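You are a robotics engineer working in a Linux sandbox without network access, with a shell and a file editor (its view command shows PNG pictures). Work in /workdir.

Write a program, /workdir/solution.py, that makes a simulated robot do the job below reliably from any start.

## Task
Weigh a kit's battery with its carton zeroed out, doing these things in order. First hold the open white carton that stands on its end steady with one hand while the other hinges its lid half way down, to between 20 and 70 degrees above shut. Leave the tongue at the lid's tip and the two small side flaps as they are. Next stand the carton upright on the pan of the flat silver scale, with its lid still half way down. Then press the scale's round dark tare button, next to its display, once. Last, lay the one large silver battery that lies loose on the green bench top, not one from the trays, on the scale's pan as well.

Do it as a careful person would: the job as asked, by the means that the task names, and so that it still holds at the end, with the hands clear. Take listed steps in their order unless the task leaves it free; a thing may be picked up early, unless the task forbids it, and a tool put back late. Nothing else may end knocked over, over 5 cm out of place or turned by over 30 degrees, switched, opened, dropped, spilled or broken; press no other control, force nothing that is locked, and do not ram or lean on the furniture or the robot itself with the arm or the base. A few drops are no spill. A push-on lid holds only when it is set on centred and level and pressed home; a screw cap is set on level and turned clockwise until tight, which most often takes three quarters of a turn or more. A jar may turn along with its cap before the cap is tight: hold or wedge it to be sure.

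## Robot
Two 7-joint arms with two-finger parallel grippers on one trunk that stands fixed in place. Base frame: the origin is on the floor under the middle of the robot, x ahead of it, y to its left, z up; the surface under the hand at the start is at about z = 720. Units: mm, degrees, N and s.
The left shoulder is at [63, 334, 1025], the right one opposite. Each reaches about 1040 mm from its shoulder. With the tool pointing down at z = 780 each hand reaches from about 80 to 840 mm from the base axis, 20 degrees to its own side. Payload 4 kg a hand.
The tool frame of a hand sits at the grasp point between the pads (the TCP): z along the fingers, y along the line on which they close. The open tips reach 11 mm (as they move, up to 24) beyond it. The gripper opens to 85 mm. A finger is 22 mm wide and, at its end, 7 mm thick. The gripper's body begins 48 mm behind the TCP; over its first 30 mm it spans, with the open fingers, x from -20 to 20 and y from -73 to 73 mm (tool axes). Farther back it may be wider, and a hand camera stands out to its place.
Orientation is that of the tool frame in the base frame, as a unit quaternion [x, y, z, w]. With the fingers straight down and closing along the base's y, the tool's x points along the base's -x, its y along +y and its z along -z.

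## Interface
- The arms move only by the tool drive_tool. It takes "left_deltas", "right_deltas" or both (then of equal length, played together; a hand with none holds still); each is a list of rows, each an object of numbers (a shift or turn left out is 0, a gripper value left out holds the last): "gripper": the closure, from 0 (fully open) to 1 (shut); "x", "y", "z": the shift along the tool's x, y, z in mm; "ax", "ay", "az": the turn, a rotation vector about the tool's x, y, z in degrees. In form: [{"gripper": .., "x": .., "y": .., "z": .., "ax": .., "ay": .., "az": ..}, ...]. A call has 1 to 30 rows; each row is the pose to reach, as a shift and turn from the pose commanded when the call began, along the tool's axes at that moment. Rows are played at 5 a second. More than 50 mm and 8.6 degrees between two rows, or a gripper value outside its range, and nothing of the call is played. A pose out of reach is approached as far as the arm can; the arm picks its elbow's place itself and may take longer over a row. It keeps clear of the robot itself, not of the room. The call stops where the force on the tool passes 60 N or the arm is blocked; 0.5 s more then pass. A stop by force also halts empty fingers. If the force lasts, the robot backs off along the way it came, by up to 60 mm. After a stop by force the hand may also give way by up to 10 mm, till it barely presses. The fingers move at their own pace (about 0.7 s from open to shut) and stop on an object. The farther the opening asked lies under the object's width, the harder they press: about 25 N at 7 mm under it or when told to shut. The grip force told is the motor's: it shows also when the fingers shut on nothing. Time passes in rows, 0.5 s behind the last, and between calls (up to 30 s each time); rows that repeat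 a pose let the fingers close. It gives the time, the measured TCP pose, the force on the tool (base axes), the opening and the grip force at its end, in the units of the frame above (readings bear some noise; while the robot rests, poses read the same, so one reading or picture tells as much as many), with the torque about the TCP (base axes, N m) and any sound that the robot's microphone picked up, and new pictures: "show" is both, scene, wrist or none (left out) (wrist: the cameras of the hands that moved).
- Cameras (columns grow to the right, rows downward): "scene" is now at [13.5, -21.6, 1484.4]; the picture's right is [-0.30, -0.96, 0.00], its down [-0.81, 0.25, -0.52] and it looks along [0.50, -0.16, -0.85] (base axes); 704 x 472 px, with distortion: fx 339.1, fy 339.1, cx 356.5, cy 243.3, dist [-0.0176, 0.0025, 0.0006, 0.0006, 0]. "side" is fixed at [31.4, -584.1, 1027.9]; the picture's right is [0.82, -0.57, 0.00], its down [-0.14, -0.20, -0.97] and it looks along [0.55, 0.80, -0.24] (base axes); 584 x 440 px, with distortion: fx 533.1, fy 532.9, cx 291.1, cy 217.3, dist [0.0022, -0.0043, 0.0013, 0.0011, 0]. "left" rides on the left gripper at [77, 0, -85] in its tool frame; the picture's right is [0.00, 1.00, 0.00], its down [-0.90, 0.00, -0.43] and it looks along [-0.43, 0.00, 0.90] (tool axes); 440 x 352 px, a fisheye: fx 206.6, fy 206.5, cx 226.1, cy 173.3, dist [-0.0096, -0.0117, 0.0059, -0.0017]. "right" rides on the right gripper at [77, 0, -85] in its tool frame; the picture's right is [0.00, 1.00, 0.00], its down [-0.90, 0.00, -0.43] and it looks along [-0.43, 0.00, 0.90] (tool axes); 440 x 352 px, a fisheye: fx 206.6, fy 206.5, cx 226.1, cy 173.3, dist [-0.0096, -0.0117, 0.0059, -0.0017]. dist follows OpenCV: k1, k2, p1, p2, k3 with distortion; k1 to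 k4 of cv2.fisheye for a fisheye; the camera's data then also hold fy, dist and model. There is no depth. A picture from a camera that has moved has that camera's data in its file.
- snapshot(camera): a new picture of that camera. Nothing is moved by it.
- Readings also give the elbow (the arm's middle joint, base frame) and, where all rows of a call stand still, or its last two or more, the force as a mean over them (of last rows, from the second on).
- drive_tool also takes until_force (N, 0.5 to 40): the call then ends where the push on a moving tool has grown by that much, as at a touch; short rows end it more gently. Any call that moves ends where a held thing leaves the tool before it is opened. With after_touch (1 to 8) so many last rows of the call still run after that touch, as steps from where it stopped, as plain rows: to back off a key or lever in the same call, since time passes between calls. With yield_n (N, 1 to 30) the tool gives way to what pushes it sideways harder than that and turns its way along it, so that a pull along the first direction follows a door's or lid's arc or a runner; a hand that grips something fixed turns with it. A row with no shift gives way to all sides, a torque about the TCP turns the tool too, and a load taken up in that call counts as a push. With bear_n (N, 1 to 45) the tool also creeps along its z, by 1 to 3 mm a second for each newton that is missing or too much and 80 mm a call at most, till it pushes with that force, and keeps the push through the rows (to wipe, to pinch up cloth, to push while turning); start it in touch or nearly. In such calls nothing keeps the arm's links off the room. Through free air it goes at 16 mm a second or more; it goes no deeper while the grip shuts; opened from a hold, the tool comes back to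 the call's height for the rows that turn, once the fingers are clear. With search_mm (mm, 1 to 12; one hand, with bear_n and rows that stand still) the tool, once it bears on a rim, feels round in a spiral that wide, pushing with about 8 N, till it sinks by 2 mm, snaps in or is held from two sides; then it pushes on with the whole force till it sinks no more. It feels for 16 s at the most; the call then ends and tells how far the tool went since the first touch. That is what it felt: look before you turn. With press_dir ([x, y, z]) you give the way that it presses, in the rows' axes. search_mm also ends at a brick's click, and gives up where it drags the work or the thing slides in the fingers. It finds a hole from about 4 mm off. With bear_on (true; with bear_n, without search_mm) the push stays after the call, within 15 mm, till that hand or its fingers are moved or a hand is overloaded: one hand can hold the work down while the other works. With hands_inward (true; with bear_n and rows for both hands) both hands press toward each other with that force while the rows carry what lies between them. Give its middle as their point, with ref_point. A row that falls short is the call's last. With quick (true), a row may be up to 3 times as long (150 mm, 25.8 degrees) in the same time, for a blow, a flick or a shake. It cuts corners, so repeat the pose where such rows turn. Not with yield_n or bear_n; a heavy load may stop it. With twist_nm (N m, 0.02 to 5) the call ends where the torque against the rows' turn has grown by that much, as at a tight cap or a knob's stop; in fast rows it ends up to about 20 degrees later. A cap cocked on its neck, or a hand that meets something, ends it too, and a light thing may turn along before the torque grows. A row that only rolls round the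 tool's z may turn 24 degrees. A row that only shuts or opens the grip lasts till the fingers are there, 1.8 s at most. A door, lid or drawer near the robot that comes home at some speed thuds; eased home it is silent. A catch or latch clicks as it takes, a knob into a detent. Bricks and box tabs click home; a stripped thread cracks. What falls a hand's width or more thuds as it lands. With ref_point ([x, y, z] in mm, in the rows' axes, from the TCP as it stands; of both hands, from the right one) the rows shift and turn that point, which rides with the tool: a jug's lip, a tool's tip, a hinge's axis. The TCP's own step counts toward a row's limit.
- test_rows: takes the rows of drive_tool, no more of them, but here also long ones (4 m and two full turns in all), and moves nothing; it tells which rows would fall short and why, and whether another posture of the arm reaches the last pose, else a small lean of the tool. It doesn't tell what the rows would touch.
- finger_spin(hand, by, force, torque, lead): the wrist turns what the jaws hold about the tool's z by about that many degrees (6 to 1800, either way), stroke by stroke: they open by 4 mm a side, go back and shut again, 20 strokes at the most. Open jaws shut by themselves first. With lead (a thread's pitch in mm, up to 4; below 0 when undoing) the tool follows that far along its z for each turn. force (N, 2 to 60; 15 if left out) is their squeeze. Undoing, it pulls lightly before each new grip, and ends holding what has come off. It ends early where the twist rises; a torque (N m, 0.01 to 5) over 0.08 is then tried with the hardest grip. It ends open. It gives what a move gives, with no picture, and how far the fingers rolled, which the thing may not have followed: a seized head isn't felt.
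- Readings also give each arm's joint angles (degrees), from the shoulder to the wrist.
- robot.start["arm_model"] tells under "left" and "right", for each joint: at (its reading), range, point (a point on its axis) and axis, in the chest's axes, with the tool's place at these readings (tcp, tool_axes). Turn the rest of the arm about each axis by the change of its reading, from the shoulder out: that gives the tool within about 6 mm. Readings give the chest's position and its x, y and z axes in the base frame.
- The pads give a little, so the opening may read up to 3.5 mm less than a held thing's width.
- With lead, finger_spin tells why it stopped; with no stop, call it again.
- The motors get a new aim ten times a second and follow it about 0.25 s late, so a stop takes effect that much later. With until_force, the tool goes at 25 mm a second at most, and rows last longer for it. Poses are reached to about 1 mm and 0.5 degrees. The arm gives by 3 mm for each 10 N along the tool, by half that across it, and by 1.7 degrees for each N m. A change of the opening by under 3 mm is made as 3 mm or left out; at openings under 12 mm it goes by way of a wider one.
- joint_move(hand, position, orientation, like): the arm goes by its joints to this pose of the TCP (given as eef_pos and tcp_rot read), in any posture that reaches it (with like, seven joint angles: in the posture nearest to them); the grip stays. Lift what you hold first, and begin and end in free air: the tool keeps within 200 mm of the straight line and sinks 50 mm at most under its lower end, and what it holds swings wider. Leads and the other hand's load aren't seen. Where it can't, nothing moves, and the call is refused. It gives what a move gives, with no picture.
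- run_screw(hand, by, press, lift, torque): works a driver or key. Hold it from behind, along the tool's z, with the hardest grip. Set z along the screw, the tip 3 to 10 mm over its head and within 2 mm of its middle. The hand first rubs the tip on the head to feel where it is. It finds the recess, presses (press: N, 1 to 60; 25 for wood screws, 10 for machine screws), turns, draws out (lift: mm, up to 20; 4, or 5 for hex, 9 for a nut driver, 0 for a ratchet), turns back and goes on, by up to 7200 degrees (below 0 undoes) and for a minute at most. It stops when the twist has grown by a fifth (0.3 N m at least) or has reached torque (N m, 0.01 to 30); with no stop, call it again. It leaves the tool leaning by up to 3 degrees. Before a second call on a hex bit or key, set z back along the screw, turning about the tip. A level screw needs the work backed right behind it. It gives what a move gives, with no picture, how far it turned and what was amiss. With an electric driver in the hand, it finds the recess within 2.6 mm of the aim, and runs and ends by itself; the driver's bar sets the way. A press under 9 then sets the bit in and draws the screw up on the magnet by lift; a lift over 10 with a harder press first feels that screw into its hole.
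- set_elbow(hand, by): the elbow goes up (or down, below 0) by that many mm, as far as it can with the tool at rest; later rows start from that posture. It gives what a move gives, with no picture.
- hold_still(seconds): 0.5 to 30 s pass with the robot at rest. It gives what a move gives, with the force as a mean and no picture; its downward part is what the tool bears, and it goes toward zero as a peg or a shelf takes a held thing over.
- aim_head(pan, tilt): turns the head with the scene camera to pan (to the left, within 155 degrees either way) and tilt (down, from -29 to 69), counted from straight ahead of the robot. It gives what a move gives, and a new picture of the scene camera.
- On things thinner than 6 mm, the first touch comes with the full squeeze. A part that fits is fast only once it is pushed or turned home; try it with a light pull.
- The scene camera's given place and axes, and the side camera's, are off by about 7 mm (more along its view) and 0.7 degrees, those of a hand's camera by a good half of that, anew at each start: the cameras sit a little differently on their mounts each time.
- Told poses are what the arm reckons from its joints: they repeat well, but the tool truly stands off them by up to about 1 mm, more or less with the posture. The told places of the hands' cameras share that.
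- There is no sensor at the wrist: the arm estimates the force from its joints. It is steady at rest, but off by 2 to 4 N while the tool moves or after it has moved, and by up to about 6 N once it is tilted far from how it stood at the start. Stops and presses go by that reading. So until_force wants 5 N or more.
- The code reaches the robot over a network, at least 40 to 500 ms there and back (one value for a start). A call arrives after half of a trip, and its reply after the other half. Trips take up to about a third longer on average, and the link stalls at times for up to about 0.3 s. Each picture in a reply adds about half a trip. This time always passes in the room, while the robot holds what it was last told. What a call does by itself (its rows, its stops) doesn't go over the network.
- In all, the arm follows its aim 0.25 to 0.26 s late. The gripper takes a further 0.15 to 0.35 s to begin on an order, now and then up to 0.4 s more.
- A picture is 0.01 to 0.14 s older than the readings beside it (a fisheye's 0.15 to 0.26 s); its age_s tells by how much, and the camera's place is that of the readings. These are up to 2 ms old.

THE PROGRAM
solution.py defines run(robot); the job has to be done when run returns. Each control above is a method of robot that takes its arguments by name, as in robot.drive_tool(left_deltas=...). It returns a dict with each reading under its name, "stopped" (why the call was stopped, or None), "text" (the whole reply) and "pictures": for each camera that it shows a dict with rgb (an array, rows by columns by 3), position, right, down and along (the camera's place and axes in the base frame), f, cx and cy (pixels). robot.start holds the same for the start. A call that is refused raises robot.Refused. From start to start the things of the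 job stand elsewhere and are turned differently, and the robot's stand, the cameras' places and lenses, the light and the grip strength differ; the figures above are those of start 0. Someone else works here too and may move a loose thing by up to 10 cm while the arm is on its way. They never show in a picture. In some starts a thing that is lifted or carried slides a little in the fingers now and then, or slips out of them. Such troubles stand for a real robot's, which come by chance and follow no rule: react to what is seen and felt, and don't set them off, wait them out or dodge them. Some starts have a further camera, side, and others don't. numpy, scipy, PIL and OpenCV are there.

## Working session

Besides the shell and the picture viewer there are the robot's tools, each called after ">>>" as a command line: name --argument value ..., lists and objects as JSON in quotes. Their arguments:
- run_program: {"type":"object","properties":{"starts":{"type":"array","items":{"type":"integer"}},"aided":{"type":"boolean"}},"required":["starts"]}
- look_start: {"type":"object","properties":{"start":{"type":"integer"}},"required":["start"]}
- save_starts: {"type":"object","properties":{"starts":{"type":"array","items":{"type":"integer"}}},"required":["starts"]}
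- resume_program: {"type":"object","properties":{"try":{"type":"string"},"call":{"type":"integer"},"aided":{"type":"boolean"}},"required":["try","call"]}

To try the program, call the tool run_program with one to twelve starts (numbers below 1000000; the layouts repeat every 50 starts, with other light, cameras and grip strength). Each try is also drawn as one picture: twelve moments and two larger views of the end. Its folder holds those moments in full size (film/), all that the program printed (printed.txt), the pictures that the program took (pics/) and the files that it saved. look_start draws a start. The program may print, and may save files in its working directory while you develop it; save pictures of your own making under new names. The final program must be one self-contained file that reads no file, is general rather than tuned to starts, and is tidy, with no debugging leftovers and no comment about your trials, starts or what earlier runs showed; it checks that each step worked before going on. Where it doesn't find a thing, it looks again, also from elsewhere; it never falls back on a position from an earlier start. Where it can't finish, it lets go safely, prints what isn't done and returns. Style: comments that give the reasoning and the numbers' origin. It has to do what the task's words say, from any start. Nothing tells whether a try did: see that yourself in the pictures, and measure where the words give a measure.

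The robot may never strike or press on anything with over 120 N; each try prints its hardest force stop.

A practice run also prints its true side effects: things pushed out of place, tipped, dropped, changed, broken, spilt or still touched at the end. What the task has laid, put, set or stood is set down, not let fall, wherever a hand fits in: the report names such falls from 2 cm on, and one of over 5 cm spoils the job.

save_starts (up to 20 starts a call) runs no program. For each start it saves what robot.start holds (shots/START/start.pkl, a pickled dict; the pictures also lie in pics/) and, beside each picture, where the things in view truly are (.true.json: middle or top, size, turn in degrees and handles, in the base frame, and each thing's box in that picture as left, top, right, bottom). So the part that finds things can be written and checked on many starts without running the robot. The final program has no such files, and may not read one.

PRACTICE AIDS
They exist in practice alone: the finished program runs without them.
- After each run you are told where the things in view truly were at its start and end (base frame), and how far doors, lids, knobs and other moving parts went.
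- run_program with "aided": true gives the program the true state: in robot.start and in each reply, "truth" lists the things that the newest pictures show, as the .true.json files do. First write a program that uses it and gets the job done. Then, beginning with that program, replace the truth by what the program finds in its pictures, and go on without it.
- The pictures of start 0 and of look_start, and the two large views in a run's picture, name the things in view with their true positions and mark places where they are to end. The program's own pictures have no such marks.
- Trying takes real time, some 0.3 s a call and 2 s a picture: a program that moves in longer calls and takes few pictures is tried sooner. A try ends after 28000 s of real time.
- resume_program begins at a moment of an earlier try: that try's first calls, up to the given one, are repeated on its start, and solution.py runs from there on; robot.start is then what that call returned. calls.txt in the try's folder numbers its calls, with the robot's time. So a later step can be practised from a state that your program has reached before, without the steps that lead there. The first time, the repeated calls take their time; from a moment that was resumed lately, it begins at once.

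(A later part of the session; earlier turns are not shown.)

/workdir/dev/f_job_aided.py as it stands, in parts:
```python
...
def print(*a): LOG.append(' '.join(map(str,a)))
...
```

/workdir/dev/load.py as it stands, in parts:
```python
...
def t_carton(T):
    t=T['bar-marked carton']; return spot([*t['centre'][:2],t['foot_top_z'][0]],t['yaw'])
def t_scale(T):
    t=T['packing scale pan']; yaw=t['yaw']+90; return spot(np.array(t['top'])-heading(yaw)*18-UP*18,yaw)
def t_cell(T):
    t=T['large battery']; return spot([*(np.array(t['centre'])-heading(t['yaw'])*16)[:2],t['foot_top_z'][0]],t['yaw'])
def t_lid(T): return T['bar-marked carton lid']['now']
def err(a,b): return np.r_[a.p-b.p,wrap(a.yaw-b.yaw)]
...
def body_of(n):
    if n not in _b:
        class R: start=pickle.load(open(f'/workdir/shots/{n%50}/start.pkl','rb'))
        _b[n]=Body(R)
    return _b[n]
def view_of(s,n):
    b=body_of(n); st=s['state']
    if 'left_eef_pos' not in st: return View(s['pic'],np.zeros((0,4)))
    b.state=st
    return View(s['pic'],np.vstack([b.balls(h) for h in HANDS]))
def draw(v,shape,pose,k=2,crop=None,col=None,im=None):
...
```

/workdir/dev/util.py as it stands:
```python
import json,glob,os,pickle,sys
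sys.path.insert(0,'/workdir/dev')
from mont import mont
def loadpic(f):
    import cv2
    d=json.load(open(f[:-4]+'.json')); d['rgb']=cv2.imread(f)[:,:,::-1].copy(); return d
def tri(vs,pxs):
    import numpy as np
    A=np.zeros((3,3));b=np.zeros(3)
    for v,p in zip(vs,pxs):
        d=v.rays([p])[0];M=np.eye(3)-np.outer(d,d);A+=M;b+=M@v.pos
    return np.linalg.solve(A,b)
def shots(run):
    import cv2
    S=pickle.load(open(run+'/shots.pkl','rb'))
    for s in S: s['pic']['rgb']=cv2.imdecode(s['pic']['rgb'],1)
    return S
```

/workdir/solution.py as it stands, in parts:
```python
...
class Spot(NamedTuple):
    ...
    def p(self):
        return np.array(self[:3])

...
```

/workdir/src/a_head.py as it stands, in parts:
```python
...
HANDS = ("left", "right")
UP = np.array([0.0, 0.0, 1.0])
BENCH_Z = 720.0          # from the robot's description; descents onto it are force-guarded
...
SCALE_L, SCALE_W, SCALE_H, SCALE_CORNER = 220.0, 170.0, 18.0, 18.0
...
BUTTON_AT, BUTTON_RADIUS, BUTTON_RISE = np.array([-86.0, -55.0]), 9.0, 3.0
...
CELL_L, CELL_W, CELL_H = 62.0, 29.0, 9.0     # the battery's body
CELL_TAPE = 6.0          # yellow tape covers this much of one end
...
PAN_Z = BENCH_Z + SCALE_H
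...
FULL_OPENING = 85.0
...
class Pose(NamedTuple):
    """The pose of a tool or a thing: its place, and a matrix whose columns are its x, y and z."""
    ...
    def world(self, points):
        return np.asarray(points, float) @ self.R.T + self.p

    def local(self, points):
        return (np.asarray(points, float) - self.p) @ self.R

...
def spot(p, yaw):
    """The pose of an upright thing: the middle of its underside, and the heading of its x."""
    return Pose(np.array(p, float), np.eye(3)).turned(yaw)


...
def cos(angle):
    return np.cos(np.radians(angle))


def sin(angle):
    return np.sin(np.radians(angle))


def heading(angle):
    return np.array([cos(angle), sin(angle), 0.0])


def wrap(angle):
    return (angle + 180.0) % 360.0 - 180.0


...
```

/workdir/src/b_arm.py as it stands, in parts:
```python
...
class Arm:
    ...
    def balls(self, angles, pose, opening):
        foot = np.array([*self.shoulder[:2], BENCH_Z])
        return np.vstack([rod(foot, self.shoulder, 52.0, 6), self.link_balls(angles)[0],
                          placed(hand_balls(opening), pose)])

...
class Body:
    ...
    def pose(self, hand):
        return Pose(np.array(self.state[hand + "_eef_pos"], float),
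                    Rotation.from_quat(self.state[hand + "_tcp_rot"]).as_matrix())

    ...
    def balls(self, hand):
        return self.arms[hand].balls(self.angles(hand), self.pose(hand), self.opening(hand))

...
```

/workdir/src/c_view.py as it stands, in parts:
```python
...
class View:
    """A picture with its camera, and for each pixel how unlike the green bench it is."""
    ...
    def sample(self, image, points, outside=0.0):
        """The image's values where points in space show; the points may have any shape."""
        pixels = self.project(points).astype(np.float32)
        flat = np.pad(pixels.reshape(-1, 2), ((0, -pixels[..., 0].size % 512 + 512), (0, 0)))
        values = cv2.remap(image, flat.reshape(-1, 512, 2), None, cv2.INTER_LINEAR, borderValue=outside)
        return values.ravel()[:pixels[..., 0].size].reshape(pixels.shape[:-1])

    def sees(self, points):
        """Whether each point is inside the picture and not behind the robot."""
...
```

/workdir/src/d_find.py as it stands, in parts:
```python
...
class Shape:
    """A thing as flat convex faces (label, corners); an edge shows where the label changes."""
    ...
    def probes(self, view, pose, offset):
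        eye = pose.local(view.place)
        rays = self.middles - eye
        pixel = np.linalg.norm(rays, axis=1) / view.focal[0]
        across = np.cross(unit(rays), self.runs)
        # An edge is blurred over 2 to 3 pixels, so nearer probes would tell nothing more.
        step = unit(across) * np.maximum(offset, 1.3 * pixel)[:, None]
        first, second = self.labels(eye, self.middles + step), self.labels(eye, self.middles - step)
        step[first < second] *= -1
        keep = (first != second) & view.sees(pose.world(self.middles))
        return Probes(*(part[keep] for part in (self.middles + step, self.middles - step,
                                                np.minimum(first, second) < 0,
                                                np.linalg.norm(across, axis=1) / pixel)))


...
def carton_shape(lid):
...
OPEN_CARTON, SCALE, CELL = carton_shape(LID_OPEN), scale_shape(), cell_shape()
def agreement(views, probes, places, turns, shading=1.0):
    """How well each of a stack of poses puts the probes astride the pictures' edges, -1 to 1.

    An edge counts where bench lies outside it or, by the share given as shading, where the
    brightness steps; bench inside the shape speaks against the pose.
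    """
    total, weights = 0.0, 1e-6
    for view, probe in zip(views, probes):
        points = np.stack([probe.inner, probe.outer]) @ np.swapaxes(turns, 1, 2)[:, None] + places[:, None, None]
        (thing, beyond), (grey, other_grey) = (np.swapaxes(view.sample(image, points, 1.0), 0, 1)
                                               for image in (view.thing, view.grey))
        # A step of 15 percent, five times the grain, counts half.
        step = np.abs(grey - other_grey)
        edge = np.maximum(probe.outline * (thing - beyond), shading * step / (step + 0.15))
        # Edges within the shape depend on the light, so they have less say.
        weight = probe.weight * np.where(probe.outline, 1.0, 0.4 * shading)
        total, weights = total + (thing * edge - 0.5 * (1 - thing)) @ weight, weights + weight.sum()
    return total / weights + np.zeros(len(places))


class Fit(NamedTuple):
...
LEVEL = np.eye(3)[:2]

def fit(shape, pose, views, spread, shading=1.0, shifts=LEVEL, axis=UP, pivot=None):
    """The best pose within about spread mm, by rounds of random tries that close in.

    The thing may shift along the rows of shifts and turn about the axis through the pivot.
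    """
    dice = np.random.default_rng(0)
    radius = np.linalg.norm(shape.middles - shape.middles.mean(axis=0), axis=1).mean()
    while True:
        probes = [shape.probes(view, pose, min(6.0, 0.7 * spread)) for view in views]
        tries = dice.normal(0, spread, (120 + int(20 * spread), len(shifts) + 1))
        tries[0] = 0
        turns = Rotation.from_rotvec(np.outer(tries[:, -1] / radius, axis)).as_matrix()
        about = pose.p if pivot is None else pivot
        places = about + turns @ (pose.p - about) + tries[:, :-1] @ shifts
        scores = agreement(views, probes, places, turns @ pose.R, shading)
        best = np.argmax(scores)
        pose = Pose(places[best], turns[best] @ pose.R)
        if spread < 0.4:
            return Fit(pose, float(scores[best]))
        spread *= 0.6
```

View /workdir/dev/m.png

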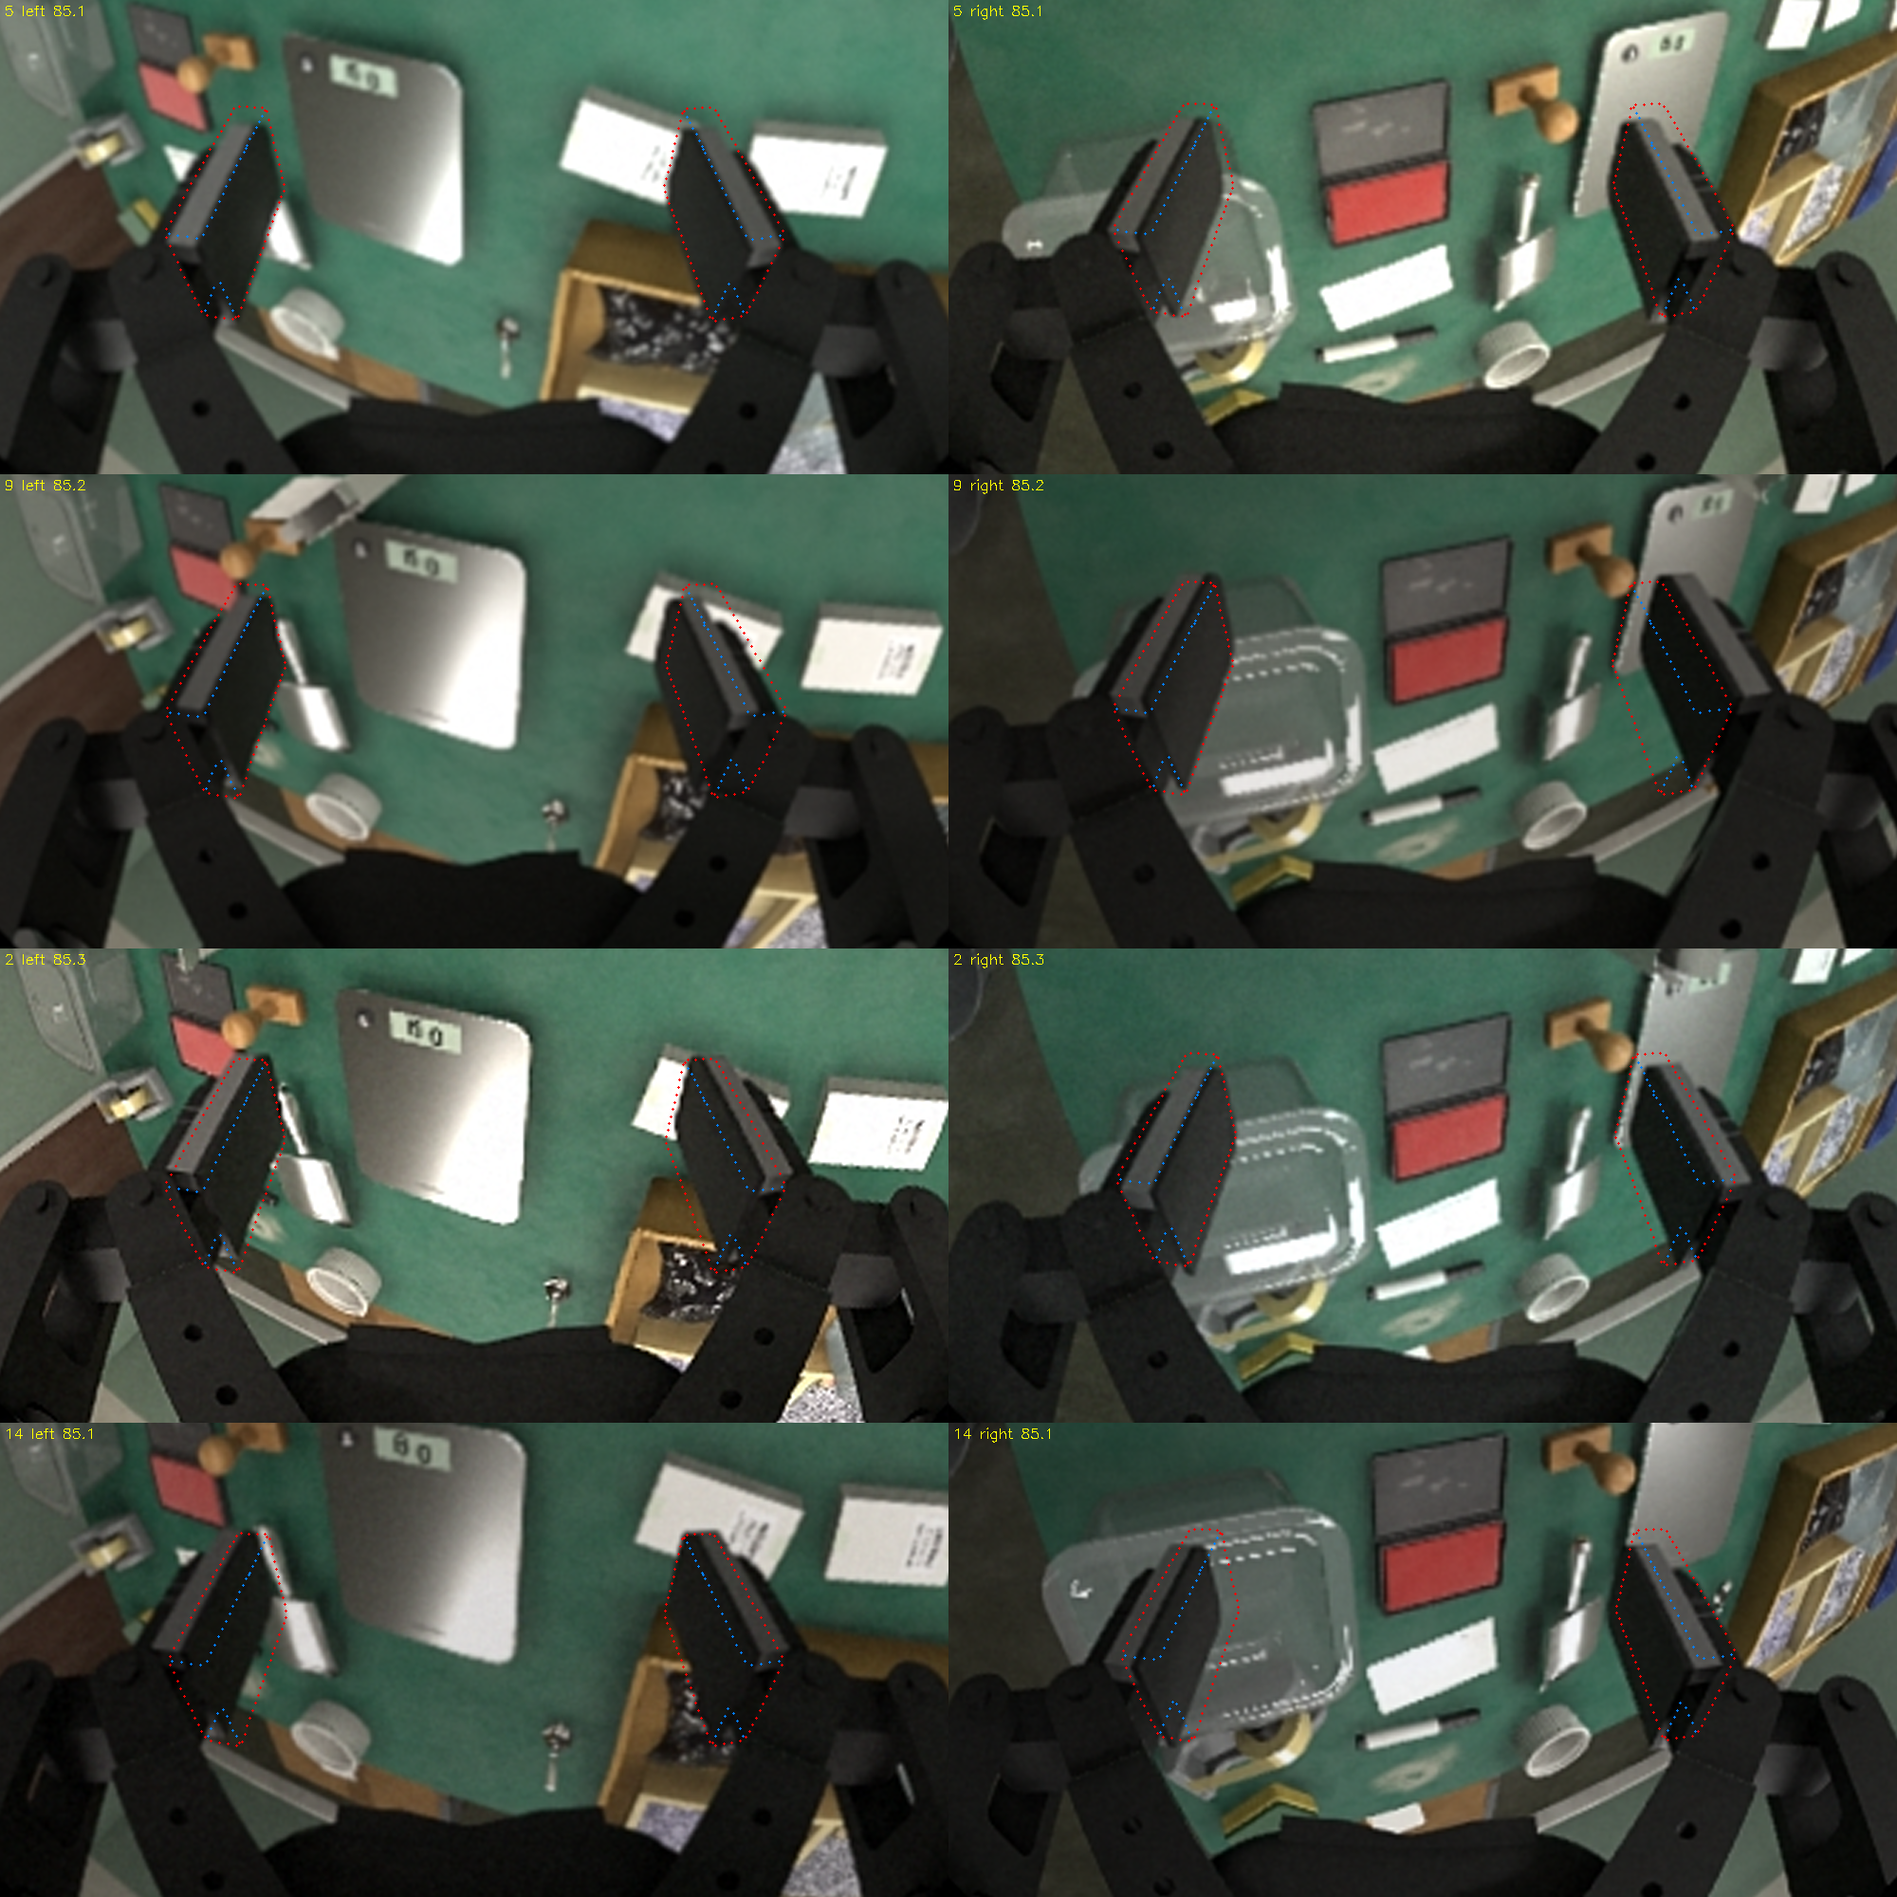

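```bash
cd /workdir && cat > dev/t.py <<'E'
exec(open('dev/load.py').read())
def pads(opening,tip=11.,L=37.5,T=7.,W=11.):
    f=[]
    for s in (-1,1):
        y=s*opening/2
        f+=[(0,[(W,y,tip),(W,y+s*T,tip),(W,y+s*T,tip-L),(W,y,tip-L)]),(1,[(W,y,tip),(-W,y,tip),(-W,y,tip-L),(W,y,tip-L)])]
    return Shape(f,1.5)
runs=sorted(glob.glob('runs/008_*'))
A=[]
for r in runs:
    n=int(r.split('start')[1]); S=shots(r); off={}
    b=body_of(n)
    for h in HANDS:
        o=[]
        for s in [dict(pic=b.robot.start['pictures'][h],state=b.robot.start,cam=h,tag='survey')]+S:
            if s['tag'] in ('survey','survey2') and s['cam']==h:
                v=View(s['pic'],np.zeros((0,4))); b.state=s['state']; P=b.pose(h)
                f=fit(pads(85),P,[v],4,shifts=np.eye(3),axis=np.zeros(3)); o.append(np.r_[P.local(f.pose.p),f.score*10])
        off[h]=np.median(o,0)[:3]; print(n,h,*o,end=' | ')
        for s in S:
            if s['cam']==h and s['tag'] in('lid','held'):
                v=view_of(s,n); T=s['truth']; P=b.pose(h)
                f=fit(carton_shape(t_lid(T)),t_carton(T),[v],4,shifts=np.eye(3)); e=(f.pose.p-t_carton(T).p)@P.R; print(s['tag'],e,end=' '); A.append(e-off[h])
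        print()
print(np.median(A,0),np.std(A,0))
E
python dev/t.py
```

```text
10 left [ 4.5 -0.2 -1.8  6.4] [ 3.3  0.4 -3.2  6.5] [ 3.   0.3 -2.7  6.5] | 
10 right [ 3.7  0.5 -4.5  6.1] [ 1.9  1.5 -4.3  6. ] [ 2.3  1.6 -7.5  6.2] | held [-0.   3.7 -1.4] lid [ 0.3  2.8 -1.7] 
11 left [ 1.9 -0.5 -4.6  6.7] [ 1.6 -0.7 -4.8  6.3] [ 2.  -0.6 -4.7  6.2] | 
11 right [-3.5  1.7  5.6  6.6] [-2.1  2.5  2.1  6.4] [-3.5  1.9  3.1  6.5] | held [-3.5  2.6  6.9] lid [-4.   3.2  7.4] 
12 left [-1.6 -3.7  4.8  6.5] [-2.1 -3.6  5.8  6.5] [-2.6 -3.6  6.3  6.6] | 
12 right [-0.4  2.3 -7.3  6. ] [-0.3  2.8 -7.1  6.4] [ 0.1  2.5 -5.5  6.3] | held [-0.6  4.3 -4.8] lid [ 1.1  7.3 -5.1] 
14 left [ 5.  -1.5 -4.8  6.6] [ 4.2 -1.5 -4.5  6.5] [ 4.5 -1.5 -3.8  6.5] | held [ 2.7 -0.6 -0.1] lid [ 3.9 -0.9 -0.8] 
14 right [ 0.7 -3.1 -4.6  6.2] [ 0.3 -2.5 -2.9  6.6] [ 0.2 -2.7 -1.9  6.8] | 
15 left [-5.5 -2.1 -2.7  6.9] [-5.7 -2.1 -2.7  6.5] [-6.  -2.3 -2.7  6.6] | held [-6.3 -2.6  0.9] lid [-7.7 -2.1  0.8] 
15 right [ 3.8 -3.4 -5.8  6.7] [ 3.2 -2.8 -6.1  6.4] [ 2.6 -2.5 -5.1  6.6] | 
16 left [ -1.2  -1.6 -12.7   6.5] [-5.6  1.5 -7.8  5.6] [-6.2  1.5 -8.5  5.6] | held [-2.4 -1.8 -9.4] lid [-0.9 -1.1 -7.3] 
16 right [ 1.4  0.9 -6.5  6.1] [ 0.7  1.6 -4.7  6.3] [ 1.5  2.  -4.5  6.2] | 
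17 left [0.3 0.  0.5 6.7] [-0.6 -0.2 -0.9  6.5] [-0.8 -0.1 -0.4  6.5] | held [-3.1 -0.7  2.1] lid [-2.1 -0.4  1.9] 
17 right [ 2.2 -2.1 -0.1  6.6] [ 1.  -1.8 -1.4  6.4] [ 1.2 -2.2 -1.   6.5] | 
18 left [ 2.5  1.5 -6.   6.8] [ 1.8  1.3 -6.8  6.4] [ 1.3  1.6 -6.2  6.5] | 
18 right [ 5.  -4.4 -5.8  6.6] [ 4.4 -3.8 -7.3  6.2] [ 4.  -4.1 -7.2  6. ] | held [ 4.1 -2.1 -2.5] lid [ 4.  -3.1 -2.2] 
2 left [ 3.5  0.3 -3.2  6.5] [ 3.2  0.4 -2.3  6.4] [ 3.7  0.3 -1.5  6.4] | 
2 right [ 1.1  2.3 -5.3  6.5] [ 2.3  3.1 -7.1  6. ] [ 2.5  3.  -8.1  6.2] | held [ 1.   5.  -0.2] lid [ 2.5  3.7 -2.7] 
5 left [-0.6 -0.8 -3.6  6.6] [-1.2 -0.2 -4.2  6.5] [-0.7 -0.2 -4.2  6.4] | held [-1.9 -0.4  1. ] lid [-0.8 -1.3 -0.5] 
5 right [-0.3 -2.1 -1.5  6.6] [-1.1 -1.6 -2.9  6.5] [-0.7 -1.3 -3.3  6.4] | 
8 left [-0.1 -2.1 -0.4  6.7] [-0.5 -1.7 -1.1  6.4] [-0.1 -1.8 -2.4  6.4] | held [-0.7 -2.4  1.2] lid [-0.9 -1.5  1.6] 
8 right [ 2.  -2.  -1.4  6.5] [ 3.1 -2.1 -2.2  6.4] [ 3.2 -1.8 -1.8  6.5] | 
9 left [-3.6 -2.4  1.6  6.5] [-3.  -1.8  1.6  6.6] [-3.3 -1.8  1.1  6.6] | 
9 right [ 8.   3.5 -5.4  6.5] [ 8.2  4.  -5.5  6.3] [ 8.1  4.  -5.2  6.3] | held [3.  2.4 0.1] lid [ 7.1  4.6 -3.8] 
[-0.6  0.6  3.6] [1.8 1.6 1.6]
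```

```bash
cd /workdir && python - <<'E'
s=open('src/d_find.py').read()
old=s[s.index('def fit(shape'):]
new='''def fit(shape, start, views, spread, shading=1.0, shifts=LEVEL, axis=UP, pivot=None):
    """The best pose within about twice the spread (mm), by rounds of random tries that close in.

    The thing may shift along the rows of shifts and turn about the axis through the pivot.
    """
    dice = np.random.default_rng(0)
    radius = np.linalg.norm(shape.middles - shape.middles.mean(axis=0), axis=1).mean()
    pivot = start.p if pivot is None else pivot
    tries = np.vstack([np.zeros(len(shifts) + 1), dice.normal(0, spread, (400, len(shifts) + 1))])
    pose = start
    while True:
        probes = [shape.probes(view, pose, min(6.0, 0.6 * spread)) for view in views]
        turns = Rotation.from_rotvec(np.outer(tries[:, -1] / radius, axis)).as_matrix()
        places = pivot + turns @ (start.p - pivot) + tries[:, :-1] @ shifts
        scores = agreement(views, probes, places, turns @ start.R, shading)
        order = np.argsort(-scores)
        pose = Pose(places[order[0]], turns[order[0]] @ start.R)
        if spread < 0.4:
            return Fit(pose, float(scores[order[0]]))
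        # Steps along the differences of good tries follow a ridge that plain noise would miss.
        spread *= 0.7
        good = tries[order[:20]]
        a, b, c = good[dice.integers(0, len(good), (3, 160))]
        tries = np.vstack([good, a + 0.7 * (b - c) + dice.normal(0, 0.4 * spread, a.shape)])


'''
s=s.replace(old,new)
open('src/d_find.py','w').write(s)
E
cat > dev/t.py <<'E'
exec(open('dev/load.py').read())
def pads(opening,tip=11.,L=37.5,T=7.,W=11.):
    f=[]
    for s in (-1,1):
        y=s*opening/2
        f+=[(0,[(W,y,tip),(W,y+s*T,tip),(W,y+s*T,tip-L),(W,y,tip-L)]),(1,[(W,y,tip),(-W,y,tip),(-W,y,tip-L),(W,y,tip-L)])]
    return Shape(f,1.5)
V=[]
for n in range(30):
    b=body_of(n); b.state=b.robot.start
    for h in HANDS: V.append((View(b.robot.start['pictures'][h],np.zeros((0,4))),b.pose(h)))
for kw in (dict(),dict(tip=9),dict(tip=9,T=6),dict(tip=9,T=5),dict(tip=9,T=6,L=36),dict(tip=9,T=6,L=39),dict(tip=9,T=6,W=10.5)):
    O=[];t=time.time()
    for v,P in V:
        f=fit(pads(85,**kw),P,[v],5,shifts=np.eye(3),axis=np.zeros(3)); O.append(np.r_[P.local(f.pose.p),f.score*100])
    O=np.array(O); print(kw,O.mean(0),O.std(0),O[:,3].min(),(time.time()-t)/60)
E
python dev/t.py
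```

```text
{} [ 0.9 -0.8 -1.9 65.6] [2.7 2.3 3.8 2.3] 59.267185771896635 0.33528571128845214
{'tip': 9} [ 0.9 -0.8  0.1 65.6] [2.7 2.3 3.9 2.3] 59.25003508282766 0.3097617228825887
{'tip': 9, 'T': 6} [ 1.4 -0.7  0.3 69.2] [2.5 2.3 3.8 2.6] 60.90563624884784 0.34013298352559407
{'tip': 9, 'T': 5} [ 2.  -0.7  0.4 69.1] [2.5 2.3 3.8 2.6] 61.09449748572504 0.2677507519721985
{'tip': 9, 'T': 6, 'L': 36} [ 1.3 -0.7 -0.8 70.4] [2.5 2.3 3.8 2.3] 64.24457555950708 0.33505181471506756
{'tip': 9, 'T': 6, 'L': 39} [ 1.4 -0.8  1.3 67.5] [2.5 2.3 3.9 3. ] 56.84564634253181 0.29396301905314126
{'tip': 9, 'T': 6, 'W': 10.5} [ 1.4 -0.7  0.2 69.2] [2.5 2.3 3.8 2.2] 62.941056189391354 0.2323749303817749
```

```bash
cd /workdir && cat >> src/d_find.py <<'E'
def mount_error(view, tool):
    """How far a hand's camera sits off its told place (tool axes), from its own open fingers."""
    # Each pad shows its light narrow side and its dark gripping face; it is 36 long.
    faces = []
    for side in (-1, 1):
        inner, outer = side * FULL_OPENING / 2, side * (FULL_OPENING / 2 + 6.5)
        faces += [(0, [(11, inner, 10), (11, outer, 10), (11, outer, -26), (11, inner, -26)]),
                  (1, [(11, inner, 10), (-11, inner, 10), (-11, inner, -26), (11, inner, -26)])]
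    pads = fit(Shape(faces, 1.5), tool, [view], 5.0, shifts=np.eye(3), axis=np.zeros(3))
    return -tool.local(pads.pose.p) if pads.score > 0.55 else np.zeros(3)


def likely_places(views, half, heights, count):
    """Where an upright thing with this half footprint, which fills these heights, stands out."""
    cell, rim = 4.0, 12.0
    x, y = np.meshgrid(np.arange(100, 930, cell), np.arange(-500, 600, cell), indexing="ij")
    solid = np.mean([np.min([view.sample(view.thing, np.stack([x, y, np.full(x.shape, z)], axis=-1), 1.0)
                             for view in views], axis=0) for z in heights], axis=0)
    reach = math.ceil((np.hypot(*half) + 2 * rim) / cell)
    u, v = cell * np.mgrid[-reach:reach + 1, -reach:reach + 1]
    contrast = np.zeros(solid.shape)
    for yaw in range(0, 180, 15):
        beyond = np.maximum(np.abs(u * cos(yaw) + v * sin(yaw)) - half[0], np.abs(v * cos(yaw) - u * sin(yaw)) - half[1])
        core, ring = beyond < 0, np.abs(beyond - rim) < rim / 2
        contrast = np.maximum(contrast, cv2.filter2D(solid, -1, core / core.sum() - ring / ring.sum()))
    peaks = np.argwhere((contrast == ndimage.maximum_filter(contrast, 11)) & (contrast > 0.15))
    peaks = sorted(map(tuple, peaks), key=lambda peak: -contrast[peak])[:count]
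    return [np.array([x[peak], y[peak], BENCH_Z]) for peak in peaks]


def any_way_round(shape, place, views, shading):
    """Fits at a place for the best heading and for its opposite, which looks much the same."""
    places = place + np.array([(x, y, 0) for x in range(-12, 13, 4) for y in range(-12, 13, 4)])
    rough = []
    for yaw in range(0, 360, 15):
        pose = spot(place, yaw)
        probes = [shape.probes(view, pose, 5.0) for view in views]
        scores = agreement(views, probes, places, np.tile(pose.R, (len(places), 1, 1)), shading)
        rough.append(Fit(Pose(places[np.argmax(scores)], pose.R), scores.max()))
    first = max(rough, key=lambda found: found.score)
    second = max((found for found in rough if abs(wrap(found.pose.yaw - first.pose.yaw)) > 120),
                 key=lambda found: found.score)
    return [fit(shape, found.pose, views, 3.0, shading) for found in (first, second)]


E
python - <<'E'
s=open('dev/load.py').read()
s=s.replace('''    b.state=st
    return View(s['pic'],np.vstack([b.balls(h) for h in HANDS]))''','''    b.state=st; p=dict(s['pic'])
    if s['cam'] in HANDS:
        h=s['cam']
        if (n,h) not in _m:
            b.state=b.robot.start; _m[n,h]=mount_error(View(b.state['pictures'][h],np.zeros((0,4))),b.pose(h)); b.state=st
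        p['position']=np.array(p['position'])+b.pose(h).R@_m[n,h]
    return View(p,np.vstack([b.balls(h) for h in HANDS]))
_m={}''')
open('dev/load.py','w').write(s)
E
cat > dev/t.py <<'E'
exec(open('dev/load.py').read())
for r in sorted(glob.glob('runs/008_*')):
    n=int(r.split('start')[1]); S=[s for s in shots(r) if s['tag']=='survey'][:3]; V=[view_of(s,n) for s in S]; T=S[-1]['truth']
    for name,sh,half,hs,tr in (('carton',OPEN_CARTON,(31,11),BENCH_Z+np.array([15,40,65,90]),t_carton(T)),('scale',SCALE,(110,85),[PAN_Z],t_scale(T)),('cell',CELL,(31,14.5),[BENCH_Z+7],t_cell(T))):
        t=time.time(); P=likely_places(V,half,hs,5); d=[round(np.linalg.norm(p-tr.p)) for p in P]
        F=[any_way_round(sh,p,V,0.0) for p in P[:3]]
        best=max((f for x in F for f in x),key=lambda f:f.score)
        print(n,name,d,[[round(f.score*100) for f in x] for x in F],err(best.pose,tr),'single',*[err(f.pose,tr)[:2] for f in [fit(sh,tr,[v],4,0.0) for v in V]],round(time.time()-t,1))
E
python dev/t.py
```

```text
10 carton [9, 123, 451, 280, 505] [[43, 31], [1, -7], [14, 15]] [-4.6 -0.4  0.   4.7] single [-9.2 -0.6] [-4.5 -0.2] [-3.6 -4.7] 4.6
10 scale [10, 259, 669, 666, 295] [[35, 35], [1, 1], [-2, -2]] [-3.3 -2.2  0.  -0.4] single [-4.1 -2.5] [ 0.4 -3. ] [1.4 3.7] 4.3
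10 cell [291, 257, 2, 460, 530] [[32, 29], [23, 20], [44, 40]] [-3.   1.3  0.  -0.1] single [-5.3  1.5] [-5.3 -6.7] [-0.7 -3.3] 2.5
11 carton [4, 143, 241, 406, 287] [[46, 36], [4, 0], [8, 7]] [-1.  -1.9  0.  -0.6] single [ 1.7 -3.3] [-1.2  1.4] [-5.9 -6.1] 4.7
11 scale [2, 285, 502, 231, 659] [[38, 38], [26, 26], [13, 13]] [   9.6   -3.     0.  -179.6] single [11.  -4.4] [ 7.7 -3.5] [-2.8 -1.6] 3.9
11 cell [298, 5, 178, 690, 575] [[31, 26], [38, 45], [32, 31]] [ 0.3 -3.4  0.   0.5] single [ 3.4 -6.8] [ 1.  -0.2] [-3.6  0.1] 2.7
12 carton [4, 157, 282, 284, 535] [[62, 33], [-4, -4], [-1, 4]] [-0.4 -4.   0.  -3.2] single [-15.  -7.] [-0.9 -2.7] [ 0.5 -4.6] 4.3
12 scale [4, 554, 569, 525, 492] [[28, 28], [17, 17], [16, 16]] [ 4.8 -6.9  0.  -0.1] single [-9.6 -5.9] [ 5.4 -7.6] [ 4.  -0.5] 2.8
12 cell [212, 149, 10, 492, 665] [[36, 38], [23, 24], [25, 19]] [-27.4 211.2   0.   20.2] single [-13.4  -7.9] [-2.3 -3.7] [ 1.7 -0.8] 1.9
14 carton [3, 161, 303, 541, 422] [[38, 21], [7, 4], [6, 7]] [ 1.5 -0.9  0.  -6.3] single [-1.9  9.9] [-0.5  0.4] [ 2.  -5.9] 5.7
14 scale [4, 560, 577, 663, 596] [[39, 39], [16, 16], [16, 16]] [ 4.5 -4.1  0.  -0. ] single [ 6.4 12.9] [ 4.1 -3.8] [ 4.5 -7.4] 5.2
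14 cell [302, 166, 628, 6, 622] [[21, 20], [24, 17], [42, 45]] [ 605.9 -176.1    0.   -37.2] single [-2.8  9.6] [-1.   0.6] [ 2.8 -2.4] 2.5
15 carton [5, 161, 323, 436, 555] [[46, 24], [-1, -5], [6, 3]] [-1.   0.2  0.  -1.6] single [2.5 0.2] [ 1.  -1.8] [-3.1 -1.2] 5.2
15 scale [2, 608, 582, 552, 627] [[35, 35], [25, 25], [21, 21]] [ 9.  -4.4  0.   0.1] single [11.8  0.9] [ 6.9 -6.4] [-3.3  2. ] 3.8
15 cell [300, 2, 254, 638, 757] [[23, 22], [45, 48], [20, 18]] [ 1.  -0.7  0.   0.3] single [ 1.2 -0.6] [ 0.6 -5.3] [ 1.1 -0.5] 2.7
16 carton [3, 157, 376, 484, 236] [[47, 26], [3, 0], [7, 3]] [-1.7  5.6  0.   2.3] single [-6.3  6.9] [-0.1  6.1] [-2.5 -1.9] 6.3
16 scale [4, 550, 566, 538, 500] [[40, 40], [13, 13], [13, 13]] [-1.4  3.6  0.  -0.3] single [-1.4  8.5] [ 3.6 -1.2] [-1.3  2.8] 3.9
16 cell [225, 223, 3, 403, 414] [[26, 24], [27, 29], [41, 45]] [-2.1  4.1  0.   1. ] single [-4.4  7. ] [0.2 5.5] [ 0.6 -1. ] 3.3
17 carton [8, 163, 426, 388, 449] [[34, 27], [2, 0], [9, -7]] [ 0.9 -1.5  0.   3.2] single [21.5 16.7] [-0.3  0.4] [ 2.2 -2.7] 4.5
17 scale [6, 492, 319, 308, 268] [[22, 22], [4, 4], [11, 11]] [8.4 0.2 0.  0.9] single [23.7 11.9] [8.1 0.1] [10.1 -2.2] 4.0
17 cell [317, 7, 479, 595, 475] [[14, 16], [29, 26], [24, 17]] [ 4.2 -3.1  0.  -1.3] single [18.5 16.8] [ 4.3 -4.1] [ 2.4 -2.3] 3.5
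18 carton [13, 166, 97, 238, 350] [[34, 22], [-3, -6], [4, 4]] [-0.5  0.1  0.  -0.8] single [-0.7  3.6] [-2.7  1.5] [-2.  -4.6] 6.8
18 scale [4, 650, 531, 551, 579] [[29, 29], [30, 29], [18, 18]] [-500.7  404.6    0.    91.7] single [9.1 2.1] [ 3.  -3.3] [ 1.6 -2.1] 4.8
18 cell [346, 369, 829, 834, 621] [[25, 24], [19, 21], [26, 22]] [ 82.7 821.6   0.  146.1] single [7.2 1.2] [3.  1.7] [5.5 0.5] 2.9
2 carton [3, 100, 465, 488, 372] [[40, 25], [3, 1], [13, 13]] [-1.1 -0.   0.  -1.5] single [-3.5 -0.2] [-4.6 10. ] [-1.2 -0.9] 6.2
2 scale [4, 284, 303, 500, 264] [[41, 41], [33, 32], [34, 33]] [4.  1.9 0.  0.3] single [4.4 0.6] [3.1 3.6] [ 0.8 -1.1] 5.0
2 cell [204, 273, 505, 680, 567] [[36, 36], [31, 27], [42, 42]] [ 506.1    7.8    0.  -158. ] single [-1.3  2. ] [-3.6 18.6] [ 1.6 -0.7] 3.1
5 carton [9, 151, 510, 354, 340] [[41, 19], [-1, -6], [16, 15]] [-0.3  3.7  0.   1. ] single [3.1 8.7] [-2.7  3.8] [1.4 2.6] 6.3
5 scale [3, 665, 266, 311, 293] [[36, 36], [7, 7], [-2, -2]] [   7.3    6.     0.  -179.9] single [9.2 7.3] [ 5.8 -3. ] [6.9 8.2] 4.5
5 cell [257, 9, 167, 538, 543] [[28, 25], [35, 29], [16, 17]] [-0.3  6.4  0.  -0.5] single [ 1.5 10.1] [-2.9  3.6] [ 0.7 -0.2] 2.8
8 carton [5, 149, 257, 374, 283] [[47, 28], [9, 6], [16, 8]] [-1.4 -1.4  0.  -2. ] single [-4.7 -3.8] [-1.4  0. ] [-1.8 -8.2] 5.4
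8 scale [6, 562, 543, 533, 508] [[52, 52], [30, 29], [29, 28]] [  2.5  -4.3   0.  179.5] single [ 4.6 -3.6] [ 2.1 -3.8] [ 0.  -7.7] 3.6
8 cell [4, 201, 117, 541, 529] [[54, 50], [31, 31], [28, 30]] [-2.9 -2.   0.   0.4] single [-3.4 -3.3] [-4.1 -0.2] [-1.5 -2.9] 2.7
9 carton [2, 165, 426, 294, 217] [[28, 19], [7, -1], [10, -5]] [ 0.4 -1.3  0.   2.2] single [11.8  5.6] [-4.3  3.4] [ 0.6 -4.8] 6.1
9 scale [4, 297, 312, 504, 703] [[26, 26], [11, 11], [9, 9]] [  3.8   1.6   0.  179.8] single [27.2 -2.1] [4.  2.7] [ 3.9 -0.2] 4.3
9 cell [5, 236, 550, 500, 436] [[37, 32], [15, 11], [18, 15]] [1.1 2.7 0.  1.4] single [ 9.7 -1.1] [0.4 4.8] [ 2.7 -0.2] 4.3
```

```bash
cd /workdir && python - <<'E'
s=open('src/d_find.py').read()
s=s.replace("np.maximum(offset, 1.3 * pixel)","np.maximum(offset, 1.8 * pixel)")
s=s.replace("An edge is blurred over 2 to 3 pixels","An edge is blurred over 3 to 4 pixels")
s=s.replace('''    total, weights = 0.0, 1e-6
''','''    total, weights = 0.0, 20.0       # a few pixels of matching edge prove nothing
''')
s=s.replace('''def likely_places(views, half, heights, count):
    """Where an upright thing with this half footprint, which fills these heights, stands out."""
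    cell, rim = 4.0, 12.0
    x, y = np.meshgrid(np.arange(100, 930, cell), np.arange(-500, 600, cell), indexing="ij")
    solid = np.mean([np.min([view.sample(view.thing, np.stack([x, y, np.full(x.shape, z)], axis=-1), 1.0)
                             for view in views], axis=0) for z in heights], axis=0)
    reach = math.ceil((np.hypot(*half) + 2 * rim) / cell)
    u, v = cell * np.mgrid[-reach:reach + 1, -reach:reach + 1]
''','''# The part of the bench top that the hands reach, as a map.
MAP_STEP = 4.0
MAP = np.moveaxis(np.mgrid[100:930:MAP_STEP, -480:560:MAP_STEP, BENCH_Z:BENCH_Z + 1], 0, -1)[:, :, 0]


def head_error(head, hand_views):
    """The shift that lays the head camera's map of the bench over that of the hand cameras.

    Its 0.7 degrees of error come to 10 to 25 mm on the bench, which is a carton's depth.
    """
    def edges(view):
        thing = view.sample(view.thing, MAP + UP * 10, 1.0)
        return (thing - cv2.GaussianBlur(thing, (0, 0), 4)) * view.sees(MAP)

    reach = 10
    match = cv2.matchTemplate(sum(map(edges, hand_views)), edges(head)[reach:-reach, reach:-reach], cv2.TM_CCORR)
    match = cv2.resize(match, None, fx=5, fy=5, interpolation=cv2.INTER_CUBIC)
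    return np.array([*(np.array(np.unravel_index(np.argmax(match), match.shape)) - 2) / 5 - reach, 0]) * MAP_STEP


def likely_places(views, half, heights, count):
    """Where an upright thing with this half footprint, which fills these heights, stands out."""
    rim = 12.0
    solid = np.mean([np.min([view.sample(view.thing, MAP + UP * z, 1.0) for view in views], axis=0)
                     for z in heights], axis=0)
    reach = math.ceil((np.hypot(*half) + 2 * rim) / MAP_STEP)
    u, v = MAP_STEP * np.mgrid[-reach:reach + 1, -reach:reach + 1]
''')
s=s.replace("    return [np.array([x[peak], y[peak], BENCH_Z]) for peak in peaks]","    return [MAP[peak] for peak in peaks]")
s+='''def mark_contrast(views, channel, pose, mark, around):
    """By how much a channel is higher on a thing's mark than around it, where that shows best."""
    mark, around = pose.world(mark), pose.world(around)
    contrasts = [view.sample(channel(view), mark).mean() - np.median(view.sample(channel(view), around))
                 for view in views if view.sees(mark).all()]
    return max(contrasts, default=0.0)


def button_shows(views, scale):
    ring = heading(np.arange(0, 360, 30))
    middle = np.array([*BUTTON_AT, SCALE_H + 2])
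    return mark_contrast(views, lambda view: -view.grey, scale, middle + ring * 6.5, middle + ring * 15)


def tape_shows(views, cell):
    def across(x):
        return [(x, y, CELL_H) for y in (-9, -5, 5, 9)]

    return mark_contrast(views, lambda view: view.yellow, cell, across(CELL_L / 2 - CELL_TAPE / 2),
                         across(-20) + across(0) + across(15))


'''
open('src/d_find.py','w').write(s)
s=open('src/a_head.py').read()
s=s.replace("    return np.array([cos(angle), sin(angle), 0.0])","    return np.stack([cos(angle), sin(angle), 0.0 * angle], axis=-1)")
open('src/a_head.py','w').write(s)
s=open('dev/load.py').read()
s+='''def survey_of(r,tag='survey'):
    n=int(r.split('start')[1]); S=[s for s in shots(r) if s['tag']==tag][:3]; V=[view_of(s,n) for s in S]
    if not V: return n,None,None,None
    e=head_error(V[0],V[1:]); V[0].place=V[0].place+e
    return n,V,S[-1]['truth'],e
'''
open('dev/load.py','w').write(s)
E
cat > dev/t.py <<'E'
exec(open('dev/load.py').read())
for r in sorted(glob.glob('runs/008_*')):
    n,V,T,e=survey_of(r); print(n,'head',e)
    for name,sh,half,hs,tr,mark in (('carton',OPEN_CARTON,(31,11),np.array([15,40,65,90]),t_carton(T),lambda v,p:0),('scale',SCALE,(110,85),[18],t_scale(T),button_shows),('cell',CELL,(31,14.5),[7],t_cell(T),tape_shows)):
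        t=time.time(); P=likely_places(V,half,hs,8); d=[round(np.linalg.norm(p-tr.p)) for p in P]; k=int(np.argmin(d))
        F=[any_way_round(sh,p,V,0.0) for p in [P[k]]+(P[:k]+P[k+1:])[:(4 if name=='cell' else 1)]]
        best=max((f for x in F for f in x),key=lambda f:f.score+mark(V,f.pose))
        print('  ',name,k,[[(round(f.score*100),round(100*mark(V,f.pose))) for f in x] for x in F],err(best.pose,tr),round(time.time()-t,1))
E
python dev/t.py | tr -d ',' | sed 's/) (/|/g; s/[()]//g'
```

```text
10 head [ 3.2 -0.8  0. ]
   carton 0 [[51 0|37 0] [6 0|1 0]] [-4.8 -2.3  0.  -0.6] 4.1
   scale 0 [[52 29|52 1] [12 8|12 -1]] [-0.9 -1.7  0.   0.7] 3.6
   cell 2 [[51 60|50 1] [30 0|29 -6] [38 -2|39 0] [42 -3|38 -1] [37 -4|32 -11]] [-2.2  0.7  0.   0.2] 4.0
11 head [-1.6  3.2  0. ]
   carton 0 [[65 0|48 0] [10 0|8 0]] [-1.8 -0.5  0.  -1. ] 4.0
   scale 0 [[50 36|50 1] [29 -2|28 0]] [ 6.4 -1.9  0.   0. ] 2.4
   cell 0 [[51 1|55 65] [36 -27|33 -19] [42 0|40 0] [32 4|26 -10] [32 -8|28 2]] [-0.5 -2.3  0.   0.5] 4.9
12 head [16.8  3.2  0. ]
   carton 0 [[78 0|43 0] [8 0|6 0]] [-0.2 -3.6  0.  -2.8] 3.6
   scale 0 [[53 48|53 -3] [33 0|33 11]] [ 5.1 -5.2  0.  -0.3] 2.4
   cell 1 [[60 0|60 89] [35 1|36 0] [47 4|49 -2] [46 -3|47 -2] [34 -5|34 2]] [ 0.1 -2.9  0.   0.3] 3.1
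14 head [  2.4 -14.4   0. ]
   carton 0 [[73 0|42 0] [13 0|12 0]] [ 0.8 -3.2  0.  -2.1] 3.0
   scale 0 [[69 1|69 57] [32 3|31 0]] [ 5.  -3.5  0.  -0.3] 2.5
   cell 2 [[65 68|61 1] [37 -4|36 2] [39 0|41 0] [53 -4|50 -2] [47 -1|47 -1]] [ 0.9 -2.7  0.   1.4] 3.9
15 head [-2.4 -1.6  0. ]
   carton 0 [[64 0|34 0] [4 0|5 0]] [-1.4 -1.5  0.  -1.6] 3.7
   scale 0 [[52 27|52 -3] [36 0|35 0]] [ 7.9 -5.1  0.  -0. ] 3.2
   cell 1 [[52 0|52 86] [29 0|30 -4] [31 -1|30 -2] [22 0|18 7] [22 8|21 1]] [-1.4 -1.6  0.   0. ] 4.8
16 head [ 5.6 -8.   0. ]
   carton 0 [[71 0|40 0] [8 0|5 0]] [-0.3 -0.2  0.  -0.5] 3.5
   scale 0 [[64 -4|64 56] [35 0|35 33]] [2.2 0.3 0.  0.1] 2.9
   cell 2 [[51 0|50 77] [33 -2|33 -13] [38 -1|36 0] [46 -5|44 -2] [32 -6|30 3]] [ 0.2 -0.3  0.  -0.4] 3.9
17 head [-15.2 -18.4   0. ]
   carton 0 [[55 0|41 0] [9 0|5 0]] [ 1.2 -1.5  0.   2.5] 3.5
   scale 0 [[46 48|46 1] [28 2|28 3]] [11.   0.1  0.  -0.1] 4.0
   cell 0 [[58 79|56 1] [29 -1|27 43] [42 -3|37 0] [31 -1|27 0] [43 -2|43 -2]] [ 2.5 -2.1  0.  -0.1] 6.2
18 head [-1.6 -7.2  0. ]
   carton 0 [[47 0|26 0] [1 0|-2 0]] [-0.9 -1.7  0.   0.2] 3.7
   scale 0 [[51 0|51 61] [29 28|29 2]] [ 3.1 -2.2  0.   0. ] 3.6
   cell 0 [[29 -24|29 -12] [40 -4|39 2] [40 -3|35 0] [38 -3|30 0] [34 -6|25 2]] [217.7 289.4   0.  -25.4] 6.6
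2 head [ 3.2 -1.6  0. ]
   carton 0 [[50 0|31 0] [10 0|7 0]] [-1.  -0.5  0.  -0.6] 4.9
   scale 0 [[53 40|53 2] [22 0|22 0]] [ 4.7  2.6  0.  -0.3] 4.6
   cell 0 [[40 1|41 -3] [38 -10|35 0] [44 -1|44 -3] [37 9|29 -9] [40 0|39 -2]] [497.4 475.1   0.  131. ] 5.9
5 head [-2.4 -7.2  0. ]
   carton 0 [[73 0|40 0] [8 0|3 0]] [-0.1  1.1  0.  -1.5] 4.2
   scale 0 [[55 30|55 0] [10 9|10 8]] [ 5.3 -1.2  0.   0.2] 3.0
   cell 0 [[55 71|54 1] [34 -7|35 -7] [35 -1|35 -2] [46 -1|44 -2] [40 -4|39 1]] [0.1 2.3 0.  0.6] 5.5
8 head [2.4 1.6 0. ]
   carton 0 [[61 0|38 0] [12 0|11 0]] [-1.5 -1.6  0.  -1.6] 5.6
   scale 0 [[62 1|62 65] [32 32|31 8]] [ 2.9 -3.5  0.  -0.4] 4.1
   cell 0 [[65 73|60 1] [37 -8|36 0] [35 -1|35 -1] [45 -1|44 -3] [36 -6|37 2]] [-3.4 -0.7  0.   0.5] 5.6
9 head [-8.8 -0.8  0. ]
   carton 0 [[43 0|33 0] [11 0|6 0]] [-0.3  2.9  0.   2.7] 3.7
   scale 0 [[40 27|40 2] [20 0|20 0]] [ 3.5  2.5  0.  -0.4] 4.7
   cell 1 [[53 49|49 0] [30 -22|28 -22] [40 -2|40 1] [23 -3|21 1] [28 -1|23 2]] [0.5 2.  0.  0.2] 5.7
```

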